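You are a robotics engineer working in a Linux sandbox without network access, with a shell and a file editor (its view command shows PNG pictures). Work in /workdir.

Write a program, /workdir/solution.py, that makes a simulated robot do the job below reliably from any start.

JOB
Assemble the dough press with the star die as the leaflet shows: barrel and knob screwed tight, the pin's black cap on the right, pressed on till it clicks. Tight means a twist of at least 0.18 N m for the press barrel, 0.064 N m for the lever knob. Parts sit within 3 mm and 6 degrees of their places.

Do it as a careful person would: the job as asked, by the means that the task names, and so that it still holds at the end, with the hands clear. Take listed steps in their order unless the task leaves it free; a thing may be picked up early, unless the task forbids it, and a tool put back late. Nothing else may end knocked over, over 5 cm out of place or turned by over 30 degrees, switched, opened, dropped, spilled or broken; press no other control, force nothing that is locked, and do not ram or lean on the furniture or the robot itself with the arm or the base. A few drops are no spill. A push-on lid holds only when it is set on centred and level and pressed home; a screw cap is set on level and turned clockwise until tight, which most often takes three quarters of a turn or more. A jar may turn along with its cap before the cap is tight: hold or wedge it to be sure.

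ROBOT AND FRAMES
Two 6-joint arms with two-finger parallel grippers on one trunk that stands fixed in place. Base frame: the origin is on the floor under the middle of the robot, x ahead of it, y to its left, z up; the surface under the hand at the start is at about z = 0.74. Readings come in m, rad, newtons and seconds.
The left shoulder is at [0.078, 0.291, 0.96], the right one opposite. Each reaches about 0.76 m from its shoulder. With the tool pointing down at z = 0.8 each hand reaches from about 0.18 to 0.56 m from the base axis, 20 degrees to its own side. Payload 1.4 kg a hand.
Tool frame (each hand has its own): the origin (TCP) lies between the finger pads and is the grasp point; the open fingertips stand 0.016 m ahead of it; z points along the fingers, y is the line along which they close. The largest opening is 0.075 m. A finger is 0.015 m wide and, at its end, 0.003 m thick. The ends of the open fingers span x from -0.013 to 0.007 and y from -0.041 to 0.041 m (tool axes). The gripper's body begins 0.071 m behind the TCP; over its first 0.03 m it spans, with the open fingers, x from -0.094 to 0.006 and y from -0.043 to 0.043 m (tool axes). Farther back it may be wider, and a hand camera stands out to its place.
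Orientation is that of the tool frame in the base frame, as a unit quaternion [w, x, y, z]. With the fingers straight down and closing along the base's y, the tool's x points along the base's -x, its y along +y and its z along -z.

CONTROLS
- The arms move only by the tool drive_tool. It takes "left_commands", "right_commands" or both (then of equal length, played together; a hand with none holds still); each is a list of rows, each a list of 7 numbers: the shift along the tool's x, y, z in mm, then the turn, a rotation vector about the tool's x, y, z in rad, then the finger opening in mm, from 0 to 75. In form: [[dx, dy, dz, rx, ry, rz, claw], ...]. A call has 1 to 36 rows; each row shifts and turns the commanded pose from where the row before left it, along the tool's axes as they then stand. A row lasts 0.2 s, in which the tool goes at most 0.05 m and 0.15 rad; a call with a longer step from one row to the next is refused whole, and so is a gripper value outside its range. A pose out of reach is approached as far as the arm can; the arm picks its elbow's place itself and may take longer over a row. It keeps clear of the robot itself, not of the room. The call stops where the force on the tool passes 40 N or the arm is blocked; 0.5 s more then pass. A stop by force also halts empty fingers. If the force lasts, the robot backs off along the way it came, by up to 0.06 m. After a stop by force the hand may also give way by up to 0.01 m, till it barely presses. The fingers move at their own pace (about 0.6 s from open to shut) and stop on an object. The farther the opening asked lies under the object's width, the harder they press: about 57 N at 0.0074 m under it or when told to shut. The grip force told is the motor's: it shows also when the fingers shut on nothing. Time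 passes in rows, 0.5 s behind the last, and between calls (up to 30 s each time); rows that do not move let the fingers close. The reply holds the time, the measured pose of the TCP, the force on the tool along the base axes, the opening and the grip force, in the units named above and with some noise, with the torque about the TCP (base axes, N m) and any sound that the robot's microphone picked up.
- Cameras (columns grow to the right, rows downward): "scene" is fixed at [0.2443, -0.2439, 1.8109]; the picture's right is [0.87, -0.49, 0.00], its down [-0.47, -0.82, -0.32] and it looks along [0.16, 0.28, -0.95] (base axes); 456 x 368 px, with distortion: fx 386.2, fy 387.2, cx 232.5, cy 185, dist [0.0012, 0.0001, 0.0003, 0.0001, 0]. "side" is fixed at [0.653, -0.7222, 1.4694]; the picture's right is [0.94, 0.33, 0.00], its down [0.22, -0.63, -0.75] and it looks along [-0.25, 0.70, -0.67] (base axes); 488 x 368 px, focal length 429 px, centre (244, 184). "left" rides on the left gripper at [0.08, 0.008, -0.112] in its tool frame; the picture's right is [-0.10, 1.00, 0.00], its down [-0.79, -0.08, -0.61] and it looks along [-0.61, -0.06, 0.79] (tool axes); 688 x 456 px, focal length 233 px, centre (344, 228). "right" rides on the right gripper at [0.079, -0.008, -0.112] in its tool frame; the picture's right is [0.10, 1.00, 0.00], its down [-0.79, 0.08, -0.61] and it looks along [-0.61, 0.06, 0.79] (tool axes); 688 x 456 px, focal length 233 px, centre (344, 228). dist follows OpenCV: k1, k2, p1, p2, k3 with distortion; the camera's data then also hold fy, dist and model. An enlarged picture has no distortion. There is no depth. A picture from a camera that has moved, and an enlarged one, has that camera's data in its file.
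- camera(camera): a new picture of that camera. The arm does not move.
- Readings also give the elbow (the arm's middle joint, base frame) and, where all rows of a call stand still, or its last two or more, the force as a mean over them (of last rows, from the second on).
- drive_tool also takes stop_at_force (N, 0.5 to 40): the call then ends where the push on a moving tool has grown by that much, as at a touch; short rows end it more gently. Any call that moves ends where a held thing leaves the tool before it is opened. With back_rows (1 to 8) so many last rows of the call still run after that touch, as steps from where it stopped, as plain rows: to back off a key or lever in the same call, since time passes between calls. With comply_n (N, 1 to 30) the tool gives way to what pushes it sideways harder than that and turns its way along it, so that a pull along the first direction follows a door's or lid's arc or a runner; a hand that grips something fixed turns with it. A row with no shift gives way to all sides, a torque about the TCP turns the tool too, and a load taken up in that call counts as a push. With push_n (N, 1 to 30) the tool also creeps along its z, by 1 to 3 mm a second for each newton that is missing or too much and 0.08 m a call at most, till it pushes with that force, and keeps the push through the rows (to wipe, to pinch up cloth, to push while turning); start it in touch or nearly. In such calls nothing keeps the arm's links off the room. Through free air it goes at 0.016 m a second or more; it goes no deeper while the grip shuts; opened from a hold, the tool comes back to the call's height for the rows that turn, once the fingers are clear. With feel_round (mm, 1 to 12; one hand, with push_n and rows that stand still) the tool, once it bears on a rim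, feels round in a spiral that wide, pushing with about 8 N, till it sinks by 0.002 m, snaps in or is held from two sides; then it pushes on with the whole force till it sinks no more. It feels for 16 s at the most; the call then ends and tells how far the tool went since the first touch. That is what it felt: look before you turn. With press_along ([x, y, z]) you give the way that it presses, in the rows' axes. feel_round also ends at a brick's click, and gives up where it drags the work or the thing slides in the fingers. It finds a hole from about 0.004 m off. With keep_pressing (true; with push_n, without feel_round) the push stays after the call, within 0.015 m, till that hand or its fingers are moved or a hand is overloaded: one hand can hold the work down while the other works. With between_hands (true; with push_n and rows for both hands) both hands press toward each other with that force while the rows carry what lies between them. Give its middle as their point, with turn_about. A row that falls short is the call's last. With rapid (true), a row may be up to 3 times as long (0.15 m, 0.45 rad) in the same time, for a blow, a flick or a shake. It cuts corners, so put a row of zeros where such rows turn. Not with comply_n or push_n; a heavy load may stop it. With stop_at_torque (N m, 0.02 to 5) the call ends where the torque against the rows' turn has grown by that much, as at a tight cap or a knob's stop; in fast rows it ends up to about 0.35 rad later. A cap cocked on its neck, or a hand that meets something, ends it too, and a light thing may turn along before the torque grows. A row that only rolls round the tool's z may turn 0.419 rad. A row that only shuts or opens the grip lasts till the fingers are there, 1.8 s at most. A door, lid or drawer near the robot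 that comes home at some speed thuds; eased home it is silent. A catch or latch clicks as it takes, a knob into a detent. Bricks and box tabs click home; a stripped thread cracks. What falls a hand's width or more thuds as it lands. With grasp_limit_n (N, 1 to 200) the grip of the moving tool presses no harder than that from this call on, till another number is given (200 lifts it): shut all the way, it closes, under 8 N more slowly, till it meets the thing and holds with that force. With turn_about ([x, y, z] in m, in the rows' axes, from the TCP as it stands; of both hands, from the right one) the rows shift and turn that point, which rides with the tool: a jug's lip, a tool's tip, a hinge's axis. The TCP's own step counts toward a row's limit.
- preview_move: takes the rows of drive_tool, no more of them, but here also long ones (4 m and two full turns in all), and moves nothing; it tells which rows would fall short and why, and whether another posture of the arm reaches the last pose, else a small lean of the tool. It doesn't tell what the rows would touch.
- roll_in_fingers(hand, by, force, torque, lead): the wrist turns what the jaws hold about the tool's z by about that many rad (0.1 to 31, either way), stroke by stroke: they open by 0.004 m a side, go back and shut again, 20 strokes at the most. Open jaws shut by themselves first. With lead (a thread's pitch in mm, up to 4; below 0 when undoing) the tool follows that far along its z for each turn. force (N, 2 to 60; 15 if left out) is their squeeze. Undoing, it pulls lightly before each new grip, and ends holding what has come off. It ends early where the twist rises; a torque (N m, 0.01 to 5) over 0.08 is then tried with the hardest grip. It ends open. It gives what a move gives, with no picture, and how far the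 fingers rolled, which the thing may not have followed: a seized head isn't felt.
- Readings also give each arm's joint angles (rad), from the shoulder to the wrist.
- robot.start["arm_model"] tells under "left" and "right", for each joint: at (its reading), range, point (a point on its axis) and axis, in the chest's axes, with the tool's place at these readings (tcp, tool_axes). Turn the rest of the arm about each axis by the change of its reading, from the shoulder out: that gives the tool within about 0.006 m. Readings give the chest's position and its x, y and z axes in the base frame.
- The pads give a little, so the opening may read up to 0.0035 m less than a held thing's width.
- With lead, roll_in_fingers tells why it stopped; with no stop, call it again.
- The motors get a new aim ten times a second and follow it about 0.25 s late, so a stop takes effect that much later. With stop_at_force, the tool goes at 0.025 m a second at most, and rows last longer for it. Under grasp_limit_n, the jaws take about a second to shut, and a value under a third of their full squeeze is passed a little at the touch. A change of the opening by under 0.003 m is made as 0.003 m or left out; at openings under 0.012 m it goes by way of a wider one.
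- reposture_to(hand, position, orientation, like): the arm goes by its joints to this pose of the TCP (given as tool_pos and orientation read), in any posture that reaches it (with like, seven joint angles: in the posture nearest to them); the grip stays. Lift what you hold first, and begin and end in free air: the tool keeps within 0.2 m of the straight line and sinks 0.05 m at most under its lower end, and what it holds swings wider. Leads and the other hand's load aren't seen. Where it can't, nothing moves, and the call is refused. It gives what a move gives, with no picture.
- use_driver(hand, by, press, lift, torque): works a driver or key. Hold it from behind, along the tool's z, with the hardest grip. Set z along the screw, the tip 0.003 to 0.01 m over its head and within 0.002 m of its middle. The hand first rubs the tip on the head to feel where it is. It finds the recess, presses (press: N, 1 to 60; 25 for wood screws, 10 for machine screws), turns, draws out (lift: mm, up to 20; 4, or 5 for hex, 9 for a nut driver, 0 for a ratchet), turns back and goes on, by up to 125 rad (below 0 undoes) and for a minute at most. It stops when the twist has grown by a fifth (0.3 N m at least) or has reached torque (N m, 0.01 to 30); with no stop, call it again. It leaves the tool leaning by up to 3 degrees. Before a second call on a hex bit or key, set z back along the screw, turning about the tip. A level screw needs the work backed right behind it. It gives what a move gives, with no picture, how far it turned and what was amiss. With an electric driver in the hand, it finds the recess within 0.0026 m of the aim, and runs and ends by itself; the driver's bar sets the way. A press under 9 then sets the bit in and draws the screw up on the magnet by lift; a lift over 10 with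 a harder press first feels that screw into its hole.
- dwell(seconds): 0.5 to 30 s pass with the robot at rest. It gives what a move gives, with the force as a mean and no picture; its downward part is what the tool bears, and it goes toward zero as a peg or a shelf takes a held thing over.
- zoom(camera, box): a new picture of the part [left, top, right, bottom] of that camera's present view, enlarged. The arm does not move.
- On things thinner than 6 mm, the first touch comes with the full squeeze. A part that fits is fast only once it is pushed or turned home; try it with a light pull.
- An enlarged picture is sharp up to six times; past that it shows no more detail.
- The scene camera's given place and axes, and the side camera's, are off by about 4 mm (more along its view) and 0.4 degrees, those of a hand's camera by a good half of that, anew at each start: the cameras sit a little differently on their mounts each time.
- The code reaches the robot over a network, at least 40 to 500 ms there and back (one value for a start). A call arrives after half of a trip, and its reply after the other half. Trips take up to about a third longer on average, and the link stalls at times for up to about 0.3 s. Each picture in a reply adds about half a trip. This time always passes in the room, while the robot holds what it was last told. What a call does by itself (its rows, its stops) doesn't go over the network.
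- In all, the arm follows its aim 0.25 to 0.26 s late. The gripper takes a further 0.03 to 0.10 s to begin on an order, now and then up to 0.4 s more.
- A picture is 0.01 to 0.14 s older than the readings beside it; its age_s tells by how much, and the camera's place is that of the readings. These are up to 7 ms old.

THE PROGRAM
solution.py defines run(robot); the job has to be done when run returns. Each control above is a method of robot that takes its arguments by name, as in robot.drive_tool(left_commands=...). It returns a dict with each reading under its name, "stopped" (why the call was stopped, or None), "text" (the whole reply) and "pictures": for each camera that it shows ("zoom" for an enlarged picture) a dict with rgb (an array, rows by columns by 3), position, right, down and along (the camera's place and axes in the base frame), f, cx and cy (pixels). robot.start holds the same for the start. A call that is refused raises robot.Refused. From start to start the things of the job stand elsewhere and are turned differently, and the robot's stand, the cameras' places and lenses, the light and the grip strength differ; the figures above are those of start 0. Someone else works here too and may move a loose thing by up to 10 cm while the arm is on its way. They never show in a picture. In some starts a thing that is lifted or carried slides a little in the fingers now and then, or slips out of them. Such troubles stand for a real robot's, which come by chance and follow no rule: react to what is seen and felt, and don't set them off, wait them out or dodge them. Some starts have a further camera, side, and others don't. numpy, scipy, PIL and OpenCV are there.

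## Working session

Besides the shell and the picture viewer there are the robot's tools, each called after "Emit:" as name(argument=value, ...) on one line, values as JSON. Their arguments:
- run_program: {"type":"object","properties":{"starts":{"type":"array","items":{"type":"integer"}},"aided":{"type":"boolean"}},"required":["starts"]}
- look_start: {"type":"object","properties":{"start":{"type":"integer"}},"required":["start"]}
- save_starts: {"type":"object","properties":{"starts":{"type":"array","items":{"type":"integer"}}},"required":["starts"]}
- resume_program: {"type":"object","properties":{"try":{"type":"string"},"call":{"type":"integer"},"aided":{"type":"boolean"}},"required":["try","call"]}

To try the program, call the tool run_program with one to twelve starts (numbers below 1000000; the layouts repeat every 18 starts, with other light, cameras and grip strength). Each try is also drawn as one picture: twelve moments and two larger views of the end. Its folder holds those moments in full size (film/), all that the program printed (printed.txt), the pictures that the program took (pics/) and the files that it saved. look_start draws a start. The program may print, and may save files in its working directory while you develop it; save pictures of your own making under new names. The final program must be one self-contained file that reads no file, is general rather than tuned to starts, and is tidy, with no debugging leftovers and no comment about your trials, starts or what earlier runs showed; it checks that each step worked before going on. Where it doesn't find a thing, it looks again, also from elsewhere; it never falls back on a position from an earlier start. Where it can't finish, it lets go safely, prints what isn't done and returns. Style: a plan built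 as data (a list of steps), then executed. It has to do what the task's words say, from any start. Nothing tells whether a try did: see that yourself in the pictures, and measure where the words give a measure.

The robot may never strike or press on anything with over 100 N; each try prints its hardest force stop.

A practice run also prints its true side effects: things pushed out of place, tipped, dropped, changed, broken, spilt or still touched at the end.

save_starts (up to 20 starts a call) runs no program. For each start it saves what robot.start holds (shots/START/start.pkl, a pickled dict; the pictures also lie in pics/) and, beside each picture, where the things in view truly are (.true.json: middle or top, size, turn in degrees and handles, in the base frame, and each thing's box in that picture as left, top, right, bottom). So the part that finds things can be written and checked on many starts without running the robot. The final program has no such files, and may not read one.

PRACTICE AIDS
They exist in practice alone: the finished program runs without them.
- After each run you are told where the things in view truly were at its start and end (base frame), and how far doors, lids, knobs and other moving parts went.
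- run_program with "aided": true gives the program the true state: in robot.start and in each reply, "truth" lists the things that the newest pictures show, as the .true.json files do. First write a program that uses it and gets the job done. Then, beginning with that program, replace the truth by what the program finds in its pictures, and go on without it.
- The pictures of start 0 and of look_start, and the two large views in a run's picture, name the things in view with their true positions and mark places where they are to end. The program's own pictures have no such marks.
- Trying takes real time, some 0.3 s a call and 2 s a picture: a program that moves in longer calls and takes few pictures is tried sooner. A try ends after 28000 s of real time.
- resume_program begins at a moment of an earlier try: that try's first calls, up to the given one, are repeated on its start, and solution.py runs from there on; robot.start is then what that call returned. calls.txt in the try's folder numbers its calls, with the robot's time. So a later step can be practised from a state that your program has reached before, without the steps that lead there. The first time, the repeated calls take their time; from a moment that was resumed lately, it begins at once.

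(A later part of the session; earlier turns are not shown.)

```bash
cd /workdir; cat src/d_parts.py src/e_vision.py
```

```text
# ---------------------------------------------------------------- the parts and the hand

# The stand's frame lies under the middle of its base, with y toward the post and x to the leaflet's right.
BASE_TOP, NECK_TOP, SLOT_FLOOR, POST_TOP = 19.6, 83.9, 168.5, 194.0
BASE_HALF = np.array([55, 107.5])
NECK_Y, POST_Y, POST_HALF, SLOT_HALF, SLOT_END = -7.8, (61.6, 97.2), 20.3, 8.45, 89.8
PIVOT = np.array([0, 77.8, 179.5])
STUD = np.array([0, -69.8, 22.0])

# Each loose part has its frame under the middle of its foot, with z along its axis.
SHAPES = {
    "stand": [Block("wood", (-55, 55), (-107.5, 107.5), (2.7, BASE_TOP), 2.0),
              Block("wood", (-20.1, 20.1), POST_Y, (BASE_TOP, SLOT_FLOOR), 1.2),
              Block("wood", (-POST_HALF, -SLOT_HALF), POST_Y, (SLOT_FLOOR, POST_TOP), 0.8),
              Block("wood", (SLOT_HALF, POST_HALF), POST_Y, (SLOT_FLOOR, POST_TOP), 0.8),
              Block("wood", (-SLOT_HALF, SLOT_HALF), (SLOT_END, POST_Y[1]), (SLOT_FLOOR, POST_TOP)),
              Block("white", (-30.9, 30.9), (-38.6, POST_Y[0]), (60, 71.9)),
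              Turned("white", [(14.8, 71.9), (21.9, 71.9), (21.9, 83), (16.5, NECK_TOP), (14.8, 82.4)], shift(y=NECK_Y), (2, 4)),
              Block("white", (28.5, 35.5), (-39.5, 26.5), (BASE_TOP, 25.6), plain=True),
              Block("white", (-35.5, -28.5), (-39.5, 26.5), (BASE_TOP, 25.6), plain=True),
              Block("white", (-28.5, 28.5), (20.3, 26.5), (BASE_TOP, 25.6), plain=True)],
    "dish": [Turned("rust", [(0, 0), (26.8, 0), (27, 21.4), (24.9, 21.4), (24.9, 2.5), (0, 2.5)], rims=(1, 2, 3))],
    "die": [Turned("yellow", [(0, 0), (14.4, 0), (14.4, 6), (21.5, 6), (21.5, 14), (20.5, 15), (0, 15)], rims=(3, 4, 5))],
    "barrel": [Turned("blue", [(22.8, 0), (27, 0), (27, 22), (24.6, 25), (24.6, 69.7), (18, 69.7), (18, 20), (22.8, 20)],
                      rims=(0, 1, 4, 5))],
    "piston": [Turned("white", [(0, 0), (16, 0), (17.4, 1.5), (17.4, 42), (12.1, 42), (12.1, 72), (9, 75), (0, 75)],
                      rims=(1, 2, 3, 5, 6))],
    "lever": [Block("green", (-7.95, 7.95), (-84, 84), (0, STUD[2]), 0.9),
              Turned("steel", [(0, 0), (3.9, 0), (3.9, 10.7), (0, 10.7)], shift(*STUD), (2,))],
    "pin": [Turned("steel", [(0, 0), (2.5, 0), (4, 1.5), (4, 54.8), (0, 54.8)], rims=(1, 2)),
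            Turned("orange", [(0, 54.8), (10.9, 54.8), (10.9, 68), (9.1, 70), (0, 70)])],
    "cap": [Turned("black", [(0, 0), (9.8, 0), (10.8, 1), (10.8, 16.1), (9, 18.1), (0, 18.1)], rims=(1, 2, 3, 4))],
    "knob": [Turned("red", [(0, 0), (8.8, 0), (14.7, 5.4), (17.1, 12.3), (17.1, 21.3), (14.9, 28.2), (9.2, 33.3), (0, 33.3)],
                    smooth=True)],
    "block": [Block("wood", (-22, 22), (-22, 22), (0, 44.7), 1.0)],
}
SHAPES["noodle die"] = [Turned("purple", SHAPES["die"][0].profile, rims=(3, 4, 5))]


def lying(height, middle, tilt=90):
    return shift(z=height) @ turn(EY, tilt * DEG) @ shift(z=-middle)


def upside_down(height):
    return shift(z=height) @ turn(EX, np.pi)


# The ways in which each thing can rest on a level surface, with its middle over the origin; the usual ones first.
UPRIGHT, IN_BLOCK = np.eye(4), shift(z=5)
RESTS = {
    "stand": [UPRIGHT],
    "pin": [IN_BLOCK, lying(8.3, 35, 82.6)],
    "block": [UPRIGHT],
    "dish": [UPRIGHT],
    "die": [UPRIGHT],
    "barrel": [UPRIGHT, lying(25.5, 35, 93)],
    "piston": [UPRIGHT, lying(17.4, 37)],
    "lever": [UPRIGHT],
    "cap": [UPRIGHT],
    "knob": [UPRIGHT],
    "noodle die": [UPRIGHT],
}


def is_round(name, at):
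    """Whether a thing at this pose looks the same from all sides."""
    return isinstance(SHAPES[name][0], Turned) and abs(at[2, 2]) > 0.99


def showing(name, at):
    """A loose thing without the piece of it that is sunk in its block."""
    return Body(SHAPES[name][1:] if name == "pin" and at[2, 2] > 0.9 else SHAPES[name], at)


# Where each part ends, in the stand's frame.
SEATS = {
    "dish": shift(0, -7, BASE_TOP),
    "die": shift(0, NECK_Y, NECK_TOP - 6),
    "barrel": shift(0, NECK_Y, 74.2),
    "piston": shift(0, NECK_Y, NECK_TOP + 9),
    "lever": shift(0, SLOT_END - 84, SLOT_FLOOR),
    "pin": shift(*PIVOT) @ turn(EY, -90 * DEG) @ shift(z=POST_HALF - 54.8),
    "cap": shift(*PIVOT) @ turn(EY, 90 * DEG) @ shift(z=POST_HALF),
    "knob": shift(0, SLOT_END - 84, SLOT_FLOOR) @ shift(*STUD),
}

# How far each part may be off its seat once it is in: shifts (mm) and turns (degrees) in its own frame.
PLAY = {"dish": ((2, 4, 0.3), (0.5, 0.5, 0)), "die": ((0.7, 0.7, 2), (2, 2, 0)), "barrel": ((0.7, 0.7, 2), (1.5, 1.5, 0)),
        "piston": ((0.7, 0.7, 4), (1, 1, 0)), "lever": ((0.5, 2.5, 0.4), (0.7, 0.5, 2)), "pin": ((0.5, 0.5, 3), (1, 1, 0)),
        "cap": ((0.5, 0.5, 3), (1, 1, 0)), "knob": ((0.6, 0.6, 2), (1, 1, 0))}

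# Sections of a finger: z, its x from and to, and its thickness at these two edges.
FINGER = np.array([(16, -6.5, 5.5, 3, 3), (-19, -40, 6, 6, 14), (-43, -86, 6, 10, 26), (-66, -92, 6, 14, 33)], float)
HAND_BALLS = np.array([(x, y, -80, 18) for x in (-82, -57, -32, -7) for y in (-34, -11, 11, 34)]
                      + [(-75, y, -95, 22) for y in (-14, 14)] + [(-44, 0, z, 38) for z in (-110, -140, -170)]
                      + [(x, 0, -122, 14) for x in (5, 25, 45, 65)] + [(88, 0, -123, 27)], float)


def finger_section(z):
    low, high, thin, thick = [np.interp(-z, -FINGER[:, 0], column) for column in FINGER[:, 1:].T]
    return np.array([(low, 0, z), (high, 0, z), (high, thick, z), (low, thin, z)])


def finger_skin():
    points = []
    for z in (16, 10, 4, -3, -11, -21, -33, -45, -56, -66):
        corners = finger_section(z)
        for a, b in zip(corners, np.roll(corners, -1, 0)):
            points += list(np.linspace(a, b, 1 + int(np.linalg.norm(b - a) / (11 - z / 8)), endpoint=False))
    return np.array(points)


FINGER_SKIN = finger_skin()


def hand_balls(gap):
    """Balls that cover the hand, in the tool frame, with its fingers this far apart."""
    skin = np.c_[FINGER_SKIN + [0, gap / 2, 0], np.clip(-FINGER_SKIN[:, 2] / 20, 0, 3)]
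    return np.r_[skin, skin * [1, -1, 1, 1], HAND_BALLS]


def hand_shapes(gap):
    """The hand as far as it hides things from its own camera."""
    pieces = [np.r_[finger_section(a), finger_section(b)] + [0, gap / 2, 0] for a, b in zip(FINGER[:, 0], FINGER[1:, 0])]
    return ([Convex("hand", piece * [1, sign, 1]) for sign in (-1, 1) for piece in pieces]
            + [Block("hand", (-96, 8), (-48, 48), (-101, -64), plain=True)])


def link_balls(frames):
    """Balls that cover the links, for a stack of joint frames."""
    local = [(1, [(0, 0, z, 48) for z in (130, 200, 264)]), (2, [(x, 0, 55, 50) for x in (50, 115, 180, 245)]),
             (3, [(40, 0, 40, 48), (74, 0, 65, 48), (74, 0, 0, 45)])]
    return np.concatenate([carry_balls(frames[i], np.array(balls, float)) for i, balls in local], -2)


# The robot's own plate and pole, and the wall with its door on the left.
ROOM = Body([Block("hand", (-60, 145), (-410, 410), (840, 897)), Block("hand", (-35, 35), (-35, 35), (897, 1500)),
             Block("white", (-400, 1000), (468, 600), (0, 1800)), Block("white", (-400, 200), (395, 600), (995, 1050))],
            np.eye(4))


# ---------------------------------------------------------------- pictures

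# Each paint as log(red / green), log(blue / green) and log brightness, all relative to the table top.
PAINTS = {"table": (0.0, 0.0, 0.0), "wood": (0.36, -0.5, -0.25), "white": (0.15, -0.11, 0.15),
          "rust": (0.78, -0.68, -0.8), "orange": (0.78, -0.9, -0.35), "yellow": (0.3, -1.4, -0.3),
          "green": (-0.55, -0.52, -0.8), "red": (1.22, -0.1, -0.75), "blue": (-0.55, 0.5, -0.65),
          "purple": (0.47, 0.55, -0.4), "black": (0.1, -0.05, -1.45), "steel": (0.15, -0.1, -0.3),
          "hand": (0.1, -0.05, -1.1)}
PAINT_INDEX = {name: i for i, name in enumerate(PAINTS)}
PAINT_VALUES = np.array(list(PAINTS.values()))
GREY = np.array([0.13, -0.09])


def colour_features(rgb):
    log = np.log(rgb + 8.0)
    return np.stack([log[..., 0] - log[..., 1], log[..., 2] - log[..., 1], log.mean(-1)], -1)


def likeness(features, paint, palest=0.35):
    """From 0 to 1: how well colours (relative to the table) agree with paints, which gloss pales and shade darkens."""
    tint, wanted = features[..., :2] - GREY, paint[..., :2] - GREY
    square = (wanted ** 2).sum(-1)
    share = np.clip((tint * wanted).sum(-1) / np.maximum(square, 1e-6), palest, 1.5)
    off = ((tint - share[..., None] * wanted) ** 2).sum(-1) / (0.09 + 0.15 * share * np.sqrt(square)) ** 2
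    light = features[..., 2] - np.clip(features[..., 2], paint[..., 2] - 1.0, np.maximum(paint[..., 2] + 0.45, -0.45))
    return np.exp(-0.5 * (off + (light / 0.3) ** 2))


class View:
    """A picture with its pinhole camera; at is the camera's pose (x right, y down, z along)."""

    def __init__(self, picture, table=None):
        self.rgb = picture["rgb"].astype(np.float32)
        axes = np.array([picture["right"], picture["down"], picture["along"]]).T
        self.at = pose(Rotation.from_matrix(axes).as_matrix(), 1000 * np.array(picture["position"]))
        self.f = np.array([picture["f"], picture.get("fy", picture["f"])])
        self.centre = np.array([picture["cx"], picture["cy"]]) - 0.5
        self.size = np.array(self.rgb.shape[1::-1])
        self.table = self.table_colour() if table is None else table

    def table_colour(self):
        pixels = self.pixels(list(itertools.product(range(240, 500, 8), range(-400, 400, 8), [TABLE_Z])))
        features = colour_features(self.sample(pixels[None, self.inside(pixels)])[0])
        features = features[features[:, 2] > np.percentile(features[:, 2], 80) - 0.5]
        blueness = features[:, 1] - features[:, 0]
        return np.median(features[blueness > np.percentile(blueness, 30)], 0)

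    @property
    def eye(self):
        return self.at[:3, 3]

    def pixels(self, points):
        p = carry(invert(self.at), points)
        return self.centre + self.f * p[..., :2] / np.maximum(p[..., 2:], 1.0)

    def rays(self, pixels):
        p = (np.asarray(pixels, float) - self.centre) / self.f
        return unit(np.concatenate([p, np.ones_like(p[..., :1])], -1)) @ self.at[:3, :3].T

    def at_height(self, pixels, z):
        rays = self.rays(pixels)
        return self.eye + rays * ((z - self.eye[2]) / np.minimum(rays[..., 2:], -1e-3))

    def inside(self, pixels, border=3):
        return ((pixels > border) & (pixels < self.size - 1 - border)).all(-1)

    def sample(self, pixels):
        return cv2.remap(self.rgb, pixels.astype(np.float32), None, cv2.INTER_LINEAR, borderMode=cv2.BORDER_REPLICATE)

    def features(self, rgb):
        return colour_features(rgb) - self.table

    def cast(self, bodies, pixels):
        """For each pixel the distance to the nearest of the bodies' shapes, that shape's number and its paint."""
        rays = self.rays(pixels)
        depth, number, paint = np.full(len(rays), np.inf), np.full(len(rays), -1), np.zeros(len(rays), int)
        numbers = itertools.count()
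        for body in bodies:
            eye, local = carry(invert(body.at), self.eye), rays @ body.at[:3, :3]
            for shape, index in zip(body.shapes, numbers):
                middle = shape.corners.mean(0)
                room = ((middle - eye) ** 2).sum() - ((shape.corners - middle) ** 2).sum(1).max()
                near = np.flatnonzero(local @ (middle - eye) > (np.sqrt(room) if room > 0 else -np.inf))
                if len(near):
                    t = shape.hit(eye, local[near])
                    first = near[t < depth[near]]
                    depth[first], number[first], paint[first] = t[t < depth[near]], index, PAINT_INDEX[shape.paint]
        return depth, number, paint

    def cover(self, body, others):
        """How well the picture has a body's colours where it should show, and the share of it that should."""
        pixels = self.pixels(body.corners())
        low, high = np.clip(pixels.min(0), -self.size, 2 * self.size), np.clip(pixels.max(0), -self.size, 2 * self.size)
        grid = np.stack(np.meshgrid(*np.linspace(low, high, 44).T), -1).reshape(-1, 2)
        whole = (self.cast([body], grid)[1] >= 0).sum()
        _, number, paint = self.cast([body] + others, grid)
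        shown = (number >= 0) & (number < len(body.shapes)) & self.inside(grid)
        if shown.sum() < 5:
            return 0.0, 0.0
        paint = paint[shown]
        likes = likeness(self.features(self.sample(grid[None, shown])[0]), PAINT_VALUES[paint])
        return float(np.average(likes, weights=(np.bincount(paint)[paint] + 3.0) ** -0.8)), shown.sum() / whole


class Outline:
    """The edges of a body that a view should show, and how strongly the picture has them at offsets beside."""

    def __init__(self, view, body, others, reach, spacing=4.0):
        eye = carry(invert(body.at), view.eye)
        step = max(spacing * np.linalg.norm(body.corners().mean(0) - view.eye) / view.f[0], 0.6)
        points, tangents, owners = map(np.concatenate, zip(*[(p, t, np.full(len(p), i)) for i, shape in enumerate(body.shapes)
                                                             for p, t in shape.edges(eye, step)]))
        world = carry(body.at, points)
        pixels = view.pixels(world)
        normals = unit(view.pixels(carry(body.at, points + 0.1 * tangents)) - pixels)[:, ::-1] * [1, -1]
        keep = view.inside(pixels) & ((world - view.eye) @ view.at[:3, 2] > 20)
        points, world, pixels, normals, owners = points[keep], world[keep], pixels[keep], normals[keep], owners[keep]
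        depth, number, paint = (found.reshape(3, -1) for found in
                                view.cast([body] + others, np.concatenate([pixels + k * normals for k in (-2.5, 0, 2.5)])))
        ahead, own = np.linalg.norm(world - view.eye, axis=1) - depth, number == owners
        convex, smooth = np.array([(isinstance(shape, Convex), shape.smooth) for shape in body.shapes])[owners].T
        keep = ((ahead[1] < 1.0) | (own[1] & convex)) & ((ahead < 6) | own).all(0) & own.any(0) & ~(smooth & own.all(0))
        self.view, self.reach = view, reach
        self.points, self.pixels, self.normals = points[keep], pixels[keep], normals[keep]
        self.paints = paint[[0, 2]][:, keep]
        self.worth = np.where(self.paints[0] == self.paints[1], 0.3, 1.0)
        self.scores, self.offsets = self.search() if keep.any() else np.zeros((2, 0, 2 * reach + 1))

    def search(self):
        steps = np.arange(-self.reach - 3, self.reach + 4)
        line = self.pixels[:, None] + steps[:, None] * self.normals[:, None]
        tangents = self.normals[:, None, ::-1] * [1, -1]
        rgb = np.mean([self.view.sample(line + k * tangents) for k in (-2, -1, 0, 1, 2)], 0)
        slope = np.linalg.norm(rgb[:, 2:] - rgb[:, :-2], axis=2)
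        before, peak, after = slope[:, 1:-3], slope[:, 2:-2], slope[:, 3:-1]
        offsets = steps[3:-3] + np.clip(0.5 * (after - before) / np.maximum(2 * peak - before - after, 1e-3), -0.5, 0.5)
        features = self.view.features(0.5 * (rgb[:, 1:] + rgb[:, :-1]))
        a, b = features[:, :-5], features[:, 5:]
        paint_a, paint_b = PAINT_VALUES[self.paints][:, :, None]
        fits = [np.where((index == 0)[:, None], np.maximum(likeness(f, p), 0.7 * (1 - likeness(f, other))), likeness(f, p, 0.2))
                for index, f, p, other in ((self.paints[0], a, paint_a, paint_b), (self.paints[1], b, paint_b, paint_a))]
        wanted = paint_b - paint_a
        wanted[..., 2] *= np.where(np.linalg.norm(wanted[..., :2], axis=-1) < 0.45, 0.2, 0.0)
        change = ((b - a) * [1, 1, 0.3] * unit(wanted)).sum(2) / (0.05 + 0.15 * np.linalg.norm(wanted, axis=-1))
        contrast = np.where((self.worth < 1)[:, None], np.abs(b - a)[..., 2] / 0.08, change)
        scores = (0.25 + 0.75 * np.sqrt(fits[0] * fits[1])) * np.clip(contrast, 0, 1) * peak / (peak + 5)
        scores *= peak / np.maximum(cv2.dilate(peak, np.ones((1, 7))), 1e-3)
        return scores * (peak >= before) * (peak > after) * self.view.inside(line[:, 3:-3], 1), offsets

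    def moved(self, at):
        """How far the edges lie from where they were sought if the body is at this pose."""
        return ((self.view.pixels(carry(at, self.points)) - self.pixels) * self.normals).sum(1)

    def rates(self, at, modes):
        base = self.moved(at)
        return np.stack([(self.moved(at @ step_pose(0.01 * mode)) - base) * 100 for mode in modes], 1)

    def nearest(self, moved, width):
        gaps = self.offsets - moved[:, None]
        merit = self.scores * np.exp(-0.5 * (gaps / width) ** 2)
        best = np.arange(len(gaps)), merit.argmax(1)
        return gaps[best], merit[best]


def freedom(shifts, turns, frame=None):
    """Ways a body may be off, one row for each: shifts (mm) and turns (degrees) about a frame given in the body's."""
    frame = np.eye(4) if frame is None else frame
    sizes = np.r_[np.broadcast_to(shifts, 3), np.broadcast_to(turns, 3) * DEG]
    return np.array([1000 * step_between(np.eye(4), frame @ step_pose(0.001 * row) @ invert(frame))
                     for row in np.diag(sizes) if row.any()])


def on_its_support(body, shifts, turns):
    """The freedom of a body that stays on the level surface under it."""
    return freedom((shifts, shifts, 0), (0, 0, turns), invert(body.at) @ shift(*body.corners().mean(0)))


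def around(bodies, margin):
    corners = np.concatenate([body.corners() for body in bodies])
    return np.concatenate([corners + step for step in margin * np.r_[np.eye(3), -np.eye(3)]])


class Fit:
    """The pose at which a body's edges best meet those in some views."""

    def __init__(self, views, body, modes, others=(), search=True):
        self.views, self.shapes, self.modes, self.others = views, body.shapes, modes, list(others)
        self.guess, self.amounts, self.support, self.count = body.at, np.zeros(len(modes)), 0.0, 0
        self.covariance = np.eye(len(modes))
        if search:
            self.search()
        for reach, widths in ((8, (4, 3, 2, 2)), (5, (2, 1.5, 1.2, 1, 1))):
            self.refine(reach, widths)
        self.cover, self.shown = views[0].cover(Body(self.shapes, self.at), self.others)
        self.merit = self.support * self.cover ** 0.5
        self.good = self.support > 0.42 and self.count > 15 and self.cover > (0.4 if self.support < 0.7 else 0.25)

    @property
    def at(self):
        return self.guess @ step_pose(self.amounts @ self.modes)

    @property
    def remaining(self):
        return self.modes.T @ self.covariance @ self.modes

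    def outlines(self, reach, spacing=4.0):
        found = [Outline(view, Body(self.shapes, self.at), self.others, reach, spacing) for view in self.views]
        return [o for o in found if len(o.points) > 3]

    def search(self):
        """Tries many poses within the body's freedom, in rounds that close in on the best."""
        rng = np.random.default_rng(0)
        for spread in (1.0, 0.4):
            outlines = self.outlines(36, 6.0)
            if not outlines:
                return
            rates = np.concatenate([o.rates(self.at, self.modes) for o in outlines])
            scores = np.concatenate([o.scores * o.worth[:, None] for o in outlines]).astype(np.float32)
            scores = np.pad(scores, ((0, 0), (12, 12)))
            tries, typical = np.zeros((1, len(self.modes))), np.sqrt((rates ** 2).sum(1).mean())
            for size in spread * np.array([1.0, 0.4, 0.15]):
                blur = float(np.clip(0.2 * size * typical, 1.2, 4.0))
                soft = cv2.GaussianBlur(scores, (0, 1), blur) * blur * 2.5
                tries = np.r_[tries, tries[rng.integers(len(tries), size=1500)] + size * rng.normal(size=(1500, len(self.modes)))]
                columns = np.clip(np.rint(tries @ rates.T).astype(int) + 48, 0, 96)
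                merit = np.minimum(soft, 0.8)[np.arange(len(soft)), columns].mean(1)
                tries = tries[np.argsort(0.004 * ((tries + self.amounts) ** 2).sum(1) - merit)[:12]]
            self.amounts = self.amounts + tries[0]

    def refine(self, reach, widths):
        outlines = self.outlines(reach)
        if not outlines:
            self.support = 0.0
            return
        rates = np.concatenate([o.rates(self.at, self.modes) for o in outlines])
        worth = np.concatenate([o.worth for o in outlines])
        for width in widths:
            gaps, merit = map(np.concatenate, zip(*[o.nearest(o.moved(self.at), width) for o in outlines]))
            weights = merit * worth / (1.5 * width) ** 2
            self.covariance = np.linalg.inv(rates.T @ (rates * weights[:, None]) + np.eye(len(self.modes)))
            self.amounts = self.amounts + self.covariance @ (rates.T @ (weights * gaps) - self.amounts)
        self.support, self.count = float(np.average(np.minimum(merit / 0.4, 1), weights=worth)), len(worth)
```

```bash
cd /workdir; cat src/f_arms.py src/g_cell.py
```

```text
# ---------------------------------------------------------------- where the hands truly are

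def root(covariance):
    """Rows whose sum, each taken a normally distributed number of times, has this covariance."""
    return np.linalg.cholesky(covariance).T


def spread(shifts, turns_in_degrees):
    return np.diag(np.r_[np.broadcast_to(shifts, 3), np.broadcast_to(turns_in_degrees, 3) * DEG] ** 2)


class Calibration:
    """A Kalman filter for what the readings miss, fed by views of the stand.

    For each arm it holds the joints' offsets and gains, the foot's place and the camera's mount; then the stand's place.
    """
    ARM_SPREAD = np.r_[np.array([1, 1, 1, 2.5, 2, 2.5]) * DEG, [0.012] * 6, 7, 7, 3, 2.2, 2.2, 2.2, [0.25 * DEG] * 3]
    TYPICAL_JOINTS = np.array([0, 0.7, -0.2, 0.8, 0, 0])
    SLICES = {"left": slice(0, 21), "right": slice(21, 42)}

    def __init__(self):
        self.state, self.learned = np.zeros(45), False
        self.covariance = np.diag(np.r_[self.ARM_SPREAD, self.ARM_SPREAD, 0, 0, 0] ** 2)

    def frames(self, hand, joints, state=None):
        own = (self.state if state is None else state)[self.SLICES[hand]]
        true_joints = joints + own[:6] + own[6:12] * (joints - self.TYPICAL_JOINTS)
        return [shift(*own[12:15]) @ frame for frame in joint_frames(hand, true_joints)]

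    def joints(self, hand, tool):
        """What the joints read when the tool truly is at this pose."""
        own = self.state[self.SLICES[hand]]
        return (joints_for(hand, shift(*-own[12:15]) @ tool) - own[:6] + own[6:12] * self.TYPICAL_JOINTS) / (1 + own[6:12])

    def camera(self, arm, state=None):
        own = (self.state if state is None else state)[self.SLICES[arm.hand]]
        return self.frames(arm.hand, arm.joints, state)[-1] @ arm.mount @ step_pose(own[15:21])

    def set_stand(self, at, doubt):
        self.state[42:] = at[0, 3], at[1, 3], yaw_of(at)
        self.covariance[42:], self.covariance[:, 42:] = 0, 0
        self.doubt_stand(doubt)

    def doubt_stand(self, doubt):
        self.covariance[42:, 42:] += np.diag([doubt, doubt, doubt / 100]) ** 2

    def stand(self, state=None):
        return on_table(*(self.state if state is None else state)[42:])

    def rates(self, sight):
        """How a pose in a camera's frame, given as a function of the state, changes with the state."""
        base = sight(self.state)
        return np.array([step_between(base, sight(self.state + step)) for step in 1e-4 * np.eye(45)]).T * 1e4

    def doubt(self, sight):
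        rates = self.rates(sight)
        return rates @ self.covariance @ rates.T + spread(0.7, 0.2)

    def learn(self, sight, seen, doubt, remaining):
        """Takes in a seen pose, whose covariance was doubt before the fit and is remaining after it."""
        rates, before = self.rates(sight), self.state
        gain = self.covariance @ rates.T @ np.linalg.inv(doubt)
        for _ in range(3):
            self.state = before + gain @ (step_between(sight(self.state), seen) + rates @ (self.state - before))
        self.covariance, self.learned = self.covariance - gain @ (doubt - remaining) @ gain.T, True


# ---------------------------------------------------------------- the arms

OPEN = 75.0
STIFFNESS = np.array([80, 80, 80, 10, 10, 10])


class Lag:
    """How far each joint rests behind its aim: a bias, and the trail of its friction against its last motion."""

    def __init__(self):
        self.state = np.c_[np.zeros(6), [0.005, 0.012, 0.009, 0.008, 0.006, 0.006]]
        self.covariance = np.tile(np.diag([0.008, 0.003]) ** 2, (6, 1, 1))

    def at(self, signs):
        return self.state[:, 0] + signs * self.state[:, 1]

    def doubt_bias(self):
        self.covariance[:, 0, 0] += 0.015 ** 2

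    def learn(self, signs, moved, lags):
        surprises = lags - self.at(signs)
        for j in np.flatnonzero((signs * moved > 0.002) | (signs * surprises > 0.004)):
            rates, doubt = np.array([1, signs[j]]), self.covariance[j] + np.eye(2) * 0.001 ** 2
            variance = rates @ doubt @ rates + 0.0035 ** 2
            gain = doubt @ rates / variance
            self.state[j] += gain * np.clip(surprises[j], -2.5 * variance ** 0.5, 2.5 * variance ** 0.5)
            self.covariance[j] = doubt - np.outer(gain, rates @ doubt)


class Arm:
    """An arm's readings and the joint angles it was last told (aim).

    It may carry a part, by one of that part's holds; load is its body in the tool frame.
    To get free of the work, it spreads its fingers to opening and goes straight to exit.
    """

    def __init__(self, hand, start, calibration):
        self.hand, self.calibration, self.lag = hand, calibration, Lag()
        self.read(start)
        self.aim, self.claw, self.opening, self.exit = self.joints, OPEN, OPEN, None
        self.part, self.hold, self.load = None, None, None
        self.mount = invert(tool_at(hand, self.joints)) @ View(start["pictures"][hand]).at

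    def read(self, reply):
        side = SIDES[self.hand]
        joints = (np.delete(reply[self.hand + "_joint angles"], 2) - np.pi / 2 * np.array([0, 0, 1, 0, 1, 0])) * [-side, 1, 1, 1, side, -side]
        place = tool_at(self.hand, joints)[:3, 3]
        rates = jacobian(self.hand, joints, place)[:3]
        self.joints = joints + np.linalg.pinv(rates) @ (reply[self.hand + "_tool_pos"] - place / 1000)
        self.gap = 1000 * reply[self.hand + "_finger_gap"]
        self.force, self.torque = np.array(reply[self.hand + "_force"]), np.array(reply[self.hand + "_torque"])

    @property
    def tool(self):
        return self.calibration.frames(self.hand, self.joints)[-1]

    @property
    def engaged(self):
        return self.exit is not None

    @property
    def tip(self):
        """The point of the held part that goes in first, in the tool frame."""
        return carry(self.load.at, (0, 72 if self.part == "lever" else 0, 0))

    def joints_for(self, tool):
        return self.calibration.joints(self.hand, tool)

    def balls(self, joints, gap=None, load=None):
        """For a stack of postures, the balls that cover the arm, its hand and a load."""
        frames = self.calibration.frames(self.hand, np.atleast_2d(joints))
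        carried = hand_balls(max(self.gap, self.claw) if gap is None else gap)
        carried = carried if load is None else np.r_[carried, load.balls()]
        return np.concatenate([carry_balls(frames[-1], carried), link_balls(frames)], 1)

    def gaps(self, balls):
        """The free space between each ball and this arm."""
        own = self.balls(self.joints, load=self.load)[0]
        own = np.r_[own[own[:, 3] > 5], own[own[:, 3] <= 5][::5] + [0, 0, 0, 5]]
        out, reach = np.full(len(balls), ROOMY), balls[:, 3:] + 50 + ROOMY
        near = np.flatnonzero(((balls[:, :3] > own[:, :3].min(0) - reach) & (balls[:, :3] < own[:, :3].max(0) + reach)).all(1))
        if len(near):
            out[near] = np.minimum((cdist(balls[near, :3], own[:, :3]) - own[:, 3]).min(1) - balls[near, 3], ROOMY)
        return out

    def line(self, tool, pace=10.0, about=(0, 0, 0)):
        """Postures, one a row, that take a point of the tool straight to its place at that pose, pace mm a row."""
        a, b = self.tool @ shift(*about), tool @ shift(*about)
        step = step_between(a, b)
        count = int(max(np.linalg.norm(step[:3]), 250 * np.linalg.norm(step[3:])) / pace) + 1
        return self.joints_for(np.array([a @ step_pose(step * (i + 1) / count) for i in range(count)]) @ invert(shift(*about)))

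    def lead(self, path, knock=0.0):
        """Aims that make the joints follow a path in spite of friction, and the way in which each turns last.

        Slight knocks keep slow joints from sticking.
        """
        path = np.r_[[self.joints], path]
        signs = np.sign(np.diff(path, axis=0)) * (np.ptp(path, axis=0) > 0.002)
        signs = np.r_[signs[:1], signs]
        aims = path + self.lag.at(signs)
        if knock:
            aims = np.r_[aims + knock * signs * (-1) ** np.arange(len(aims))[::-1, None], aims[-1:]]
        return aims, signs[-1]

    def strain(self, joints, force, about=(0, 0, 0), torque=(0, 0, 0)):
        """How far the aim has to lie beyond a posture for a point of the tool to exert a force (base axes)."""
        rates = jacobian(self.hand, joints, carry(tool_at(self.hand, joints), about))
        return rates.T @ np.r_[force, torque] / STIFFNESS

    def paced(self, aims):
        """The aims, with more between them where a step is too long for a row."""
        aims = np.r_[[self.aim], aims]
        counts = (row_lengths(self.hand, aims) / 47).astype(int) + 1
        return np.concatenate([np.linspace(a, b, count + 1)[1:] for a, b, count in zip(aims, aims[1:], counts)])

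    def rows(self, aims):
        tools = tool_at(self.hand, np.r_[[self.aim], aims])
        return [[*map(float, step_between(a, b)), float(self.claw)] for a, b in zip(tools, tools[1:])]


def row_lengths(hand, postures):
    """The tool's steps between postures in mm, with turns counted as the robot limits them."""
    tools = tool_at(hand, postures)
    steps = np.array([step_between(a, b) for a, b in zip(tools, tools[1:])])
    return np.maximum(np.linalg.norm(steps[:, :3], axis=1), 333 * np.linalg.norm(steps[:, 3:], axis=1))


def eased(hand, postures, pace):
    """Postures, one a row, that lead through the given ones with a soft start and stop, at most pace mm a row."""
    fine = np.concatenate([postures[:1]] + [np.linspace(a, b, 13)[1:] for a, b in zip(postures, postures[1:])])
    way = np.r_[0, np.cumsum(row_lengths(hand, fine) + 1e-6)]
    speeds = np.ones(int(way[-1] / pace) + 2)
    speeds[[0, -1]] = 0.5
    marks = np.cumsum(speeds) / speeds.sum() * way[-1]
    return np.stack([np.interp(marks, way, column) for column in fine.T], 1)


# ---------------------------------------------------------------- moving and looking

class Cell:
    """The robot and what it knows of the things before it."""

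    def __init__(self, robot):
        self.robot, self.calibration = robot, Calibration()
        self.arms = {hand: Arm(hand, robot.start, self.calibration) for hand in SIDES}
        self.table_colours = {name: View(picture).table for name, picture in robot.start["pictures"].items()}
        self.loose, self.mounted, self.doubted, self.lost_stand = {}, {}, set(), True
        self.backdrop, self.clutter, self.reserved, self.inland = Backdrop(), [], [], np.zeros(GRID.shape[:2])
        self.random, self.troubles, self.heard = np.random.default_rng(0), 0, ""

    @property
    def stand(self):
        return self.calibration.stand()

    def other(self, arm):
        return next(other for other in self.arms.values() if other is not arm)

    def holder(self, name):
        return next((arm for arm in self.arms.values() if arm.part == name), None)

    def knows(self, name):
        if name == "stand":
            return not self.lost_stand
        return name in self.loose or name in self.mounted or self.holder(name) is not None

    def bodies(self, without=()):
        """The parts that no hand holds. Loose ones are known in the base frame, mounted ones in the stand's."""
        poses = {"stand": self.stand, **self.loose, **{name: self.stand @ at for name, at in self.mounted.items()}}
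        return [Body(SHAPES[name], at) for name, at in poses.items() if name not in without and not self.holder(name)]

    def clearance(self, arm, joints, gap=None, load=None, without=(), alone=False):
        """For each posture, the free space to the things around and that to the table."""
        balls = arm.balls(joints, gap, load)
        flat = balls.reshape(-1, 4)
        things = self.bodies(without) + self.clutter + [self.backdrop, ROOM] + ([] if alone else [self.other(arm)])
        gaps = np.min([thing.gaps(flat) for thing in things], 0).reshape(balls.shape[:2])
        return gaps.min(1), (balls[..., 2] - balls[..., 3]).min(1) - TABLE_Z

    # ------------------------------------------------------------ moves

    def drive(self, aims, **options):
        """Plays aims for one arm or both, a row each; returns why it was stopped, if it was."""
        if not all(np.isfinite(path).all() and joint_room(path).min() > -0.15 for path in aims.values()):
            raise Trouble("a move leads out of reach")
        aims = {arm: arm.paced(path) for arm, path in aims.items()}
        count = max(map(len, aims.values()))
        aims = {arm: np.r_[path, np.repeat(path[-1:], count - len(path), 0)] for arm, path in aims.items()}
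        for first in range(0, count, 36):
            pieces = {arm: path[first:first + 36] for arm, path in aims.items()}
            reply = self.robot.drive_tool(**{arm.hand + "_commands": arm.rows(piece) for arm, piece in pieces.items()}, **options)
            self.take_in(reply)
            for arm, piece in pieces.items():
                arm.aim = piece[-1]
                if reply["stopped"]:
                    arm.aim = arm.joints
                    arm.lag.doubt_bias()
            if reply["stopped"]:
                return reply["stopped"]
        return None

    def take_in(self, reply):
        self.heard += reply["text"]
        for arm in self.arms.values():
            if arm.hand + "_tool_pos" in reply:
                arm.read(reply)

    def move(self, arm, path, knock=0.0, free=False):
        """Follows postures; a slow move through free air also tells how the joints lag."""
        before, (aims, signs) = arm.joints, arm.lead(path, knock)
        stopped = self.drive({arm: aims})
        if stopped:
            raise Trouble(f"the {arm.hand} arm was stopped: {stopped}")
        if free:
            arm.lag.learn(signs, arm.joints - before, arm.aim - arm.joints)

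    def glide(self, arm, tool, pace=3.0, about=(0, 0, 0), free=True):
        self.move(arm, arm.line(tool, pace, about), 0.004, free)

    def settle(self, arm, tool, within=1.5, about=(0, 0, 8)):
        """Goes straight to a pose in free air until a point of the tool is near enough; returns how far off it is."""
        def off():
            return np.linalg.norm((carry(arm.tool, about) - carry(tool, about)) * [1, 1, 0.7])

        if off() > 20:
            self.move(arm, arm.line(blend(arm.tool, tool, 1 - 9 / off()), 12, about), free=True)
        for _ in range(4):
            self.glide(arm, tool, about=about)
            if off() < within:
                break
        return off()

    def relax(self, arm):
        """Takes the strain out of an arm."""
        self.drive({arm: np.linspace(arm.aim, arm.joints + arm.lag.at(0), 4)[1:]})

    def set_claw(self, arm, claw, **options):
        arm.claw = claw
        self.drive({arm: np.array([arm.aim])}, **options)

    def is_free(self, arm, postures, ends):
        """Whether a path keeps its distance, which may be less near its ends."""
        path = np.r_[postures[:1], eased(arm.hand, postures, 14.0)]
        if joint_room(path).min() < min(0.02, joint_room(postures[[0, -1]]).min() - 1e-6):
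            return False
        way = 14.0 * np.arange(len(path))
        need = np.minimum(np.minimum(ends[0] + 0.1 * way, ends[1] + 0.1 * way[::-1]) - 3, 16)
        return all((np.minimum(*self.clearance(arm, path[i::4], load=arm.load)) >= need[i::4]).all()
                   for i in range(min(4, len(path))))

    def route(self, arm, goal):
        """Postures to pass through on a free way to a goal posture."""
        start = arm.joints
        ends = np.minimum(*self.clearance(arm, np.array([start, goal]), load=arm.load))
        if self.is_free(arm, np.array([start, goal]), ends):
            return np.array([start, goal])
        for count, size in ((1, 0.12), (2, 0.12), (1, 0.3), (2, 0.25), (3, 0.3), (2, 0.5)):
            shares = np.sort(self.random.uniform(-0.1, 1.1, (150, count, 1)), 1).clip(0, 1)
            vias = start + shares * (goal - start) + size * (self.random.normal(size=(150, count, 6)) - [0, 0.8, 0, 0.6, 0, 0])
            routes = sorted((np.r_[[start], via, [goal]] for via in vias if joint_room(via).min() > 0.05),
                            key=lambda postures: np.linalg.norm(np.diff(postures, axis=0) * [2, 2, 1.5, 1, 1, 0.7], axis=1).sum())
            for postures in routes[:70]:
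                if (np.minimum(*self.clearance(arm, postures[1:-1], load=arm.load)).min() > 18
                        and self.is_free(arm, postures, ends)):
                    return postures
        raise Trouble(f"no free way for the {arm.hand} arm")

    def travel(self, arm, tool, pace=38.0):
        goal = arm.joints_for(tool)
        if joint_room(goal) < 0:
            raise Trouble("a place is out of reach")
        arm.exit = None
        self.move(arm, eased(arm.hand, self.route(arm, goal), pace))

    # ------------------------------------------------------------ looks

    def picture(self, camera, whole=None, points=None, most=3.0):
        """A new view from a camera; given its whole view and some points, enlarged on these."""
        if points is not None:
            pixels = whole.pixels(points)
            low, high = np.clip(pixels.min(0), 0, whole.size), np.clip(pixels.max(0), 0, whole.size)
            size = whole.size * max(((high - low) / whole.size).max(), 1 / most)
            if size[0] < 0.85 * whole.size[0]:
                corner = np.clip((low + high - size) / 2, 0, whole.size - size)
                box = [int(v) for v in (*corner, *(corner + size))]
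                return View(self.robot.zoom(camera=camera, box=box)["pictures"]["zoom"], self.table_colours[camera])
        return View(self.robot.camera(camera=camera)["pictures"][camera], self.table_colours[camera])

    def blank_view(self, arm):
        view = View(self.robot.start["pictures"][arm.hand], self.table_colours[arm.hand])
        view.at = self.calibration.camera(arm)
        return view

    def look(self, arm, bodies=None, margin=12.0, most=3.0):
        """A view from a hand's camera, enlarged on some bodies."""
        view = self.picture(arm.hand, self.blank_view(arm), bodies and around(bodies, margin), most)
        view.at = self.calibration.camera(arm)
        return view

    def hiding(self, without):
        """All that may hide a part from a camera."""
        hands = [Body(hand_shapes(arm.gap), arm.tool) for arm in self.arms.values()]
        loads = [Body(arm.load.shapes, arm.tool @ arm.load.at) for arm in self.arms.values() if arm.load and arm.part not in without]
        return self.bodies(without) + hands + loads

    def sight(self, arm, view, shapes, place, own_doubt, without, least=0.0):
        """Fits shapes whose pose is a function of the calibration's state, and learns from it. Returns the pose or None."""
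        def relative(state):
            return invert(self.calibration.camera(arm, state)) @ place(state)

        view.at = self.calibration.camera(arm)
        doubt = self.calibration.doubt(relative) + own_doubt
        fit = Fit([view], Body(shapes, place(self.calibration.state)), root(doubt), self.hiding(without))
        if not fit.good or fit.support < least:
            return None
        seen = invert(view.at) @ fit.at
        self.calibration.learn(relative, seen, doubt, fit.remaining)
        view.at = self.calibration.camera(arm)
        return view.at @ seen

    def see_stand(self, arm, view=None):
        """The stand's pose as a hand's camera sees it."""
        for doubt in (0, 4):
            self.calibration.doubt_stand(doubt)
            view = view or self.look(arm, [Body(SHAPES["stand"], self.stand)], 12 + 3 * doubt)
            seen = self.sight(arm, view, SHAPES["stand"], self.calibration.stand, spread(0.3, 0.2), ["stand"], 0.55)
            if seen is not None:
                return seen
            view = None
        self.lost_stand = True
        raise Trouble("the stand is not where it was")

    def see_loose(self, arm, name, doubt=5.0):
        at = self.loose[name]
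        body = showing(name, at)
        view = self.look(arm, [body], 2.5 * doubt + 6)
        middle = on_table(*body.corners().mean(0)[:2])
        modes = freedom((doubt, doubt, 0), (0, 0, doubt), invert(at) @ middle)
        seen = self.sight(arm, view, body.shapes, lambda state: at, modes.T @ modes, [name])
        if seen is None:
            del self.loose[name]
            raise Trouble(f"the {name} is not where it was")
        moved = seen @ invert(at) @ middle
        self.loose[name] = on_table(*moved[:2, 3], yaw_of(moved)) @ invert(middle) @ at
        return seen

    def see_mounted(self, arm, name, stand, view=None, looser=0.0):
        """Measures how a part sits on the stand, as just seen by this hand; False if it is not seen there."""
        body, (shifts, tilts) = Body(SHAPES[name], stand @ self.mounted[name]), PLAY[name]
        view = view or self.look(arm, [body], 10 + 3 * looser)
        hinge = invert(SEATS[name]) @ shift(*PIVOT) if name == "lever" else None
        fit = Fit([view], body, freedom(np.add(shifts, looser), np.add(tilts, 1.5 * looser), hinge), self.hiding([name]))
        if fit.good:
            self.mounted[name] = invert(stand) @ fit.at
        return fit.good

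    def see_load(self, arm):
        """Measures how the held part sits in the fingers; False if it is not seen there."""
        body, best = Body(arm.load.shapes, arm.tool @ arm.load.at), None
        for doubt in (1.0, 3.0):
            view = self.look(arm, [body], 6 * doubt + 4, 5.0)
            modes = freedom(np.array([2 * doubt, 1.5, 2 * doubt]), (0.7, 2 * doubt, 0.7), invert(arm.load.at))
            fit = Fit([view], body, modes, self.hiding([arm.part]))
            best = fit if fit.good and (best is None or fit.support > best.support + 0.05) else best
            if best and best.support > 0.6 and np.abs(best.amounts).max() < 2:
                break
        if best:
            arm.load.at = invert(arm.tool) @ best.at
        return best is not None
```

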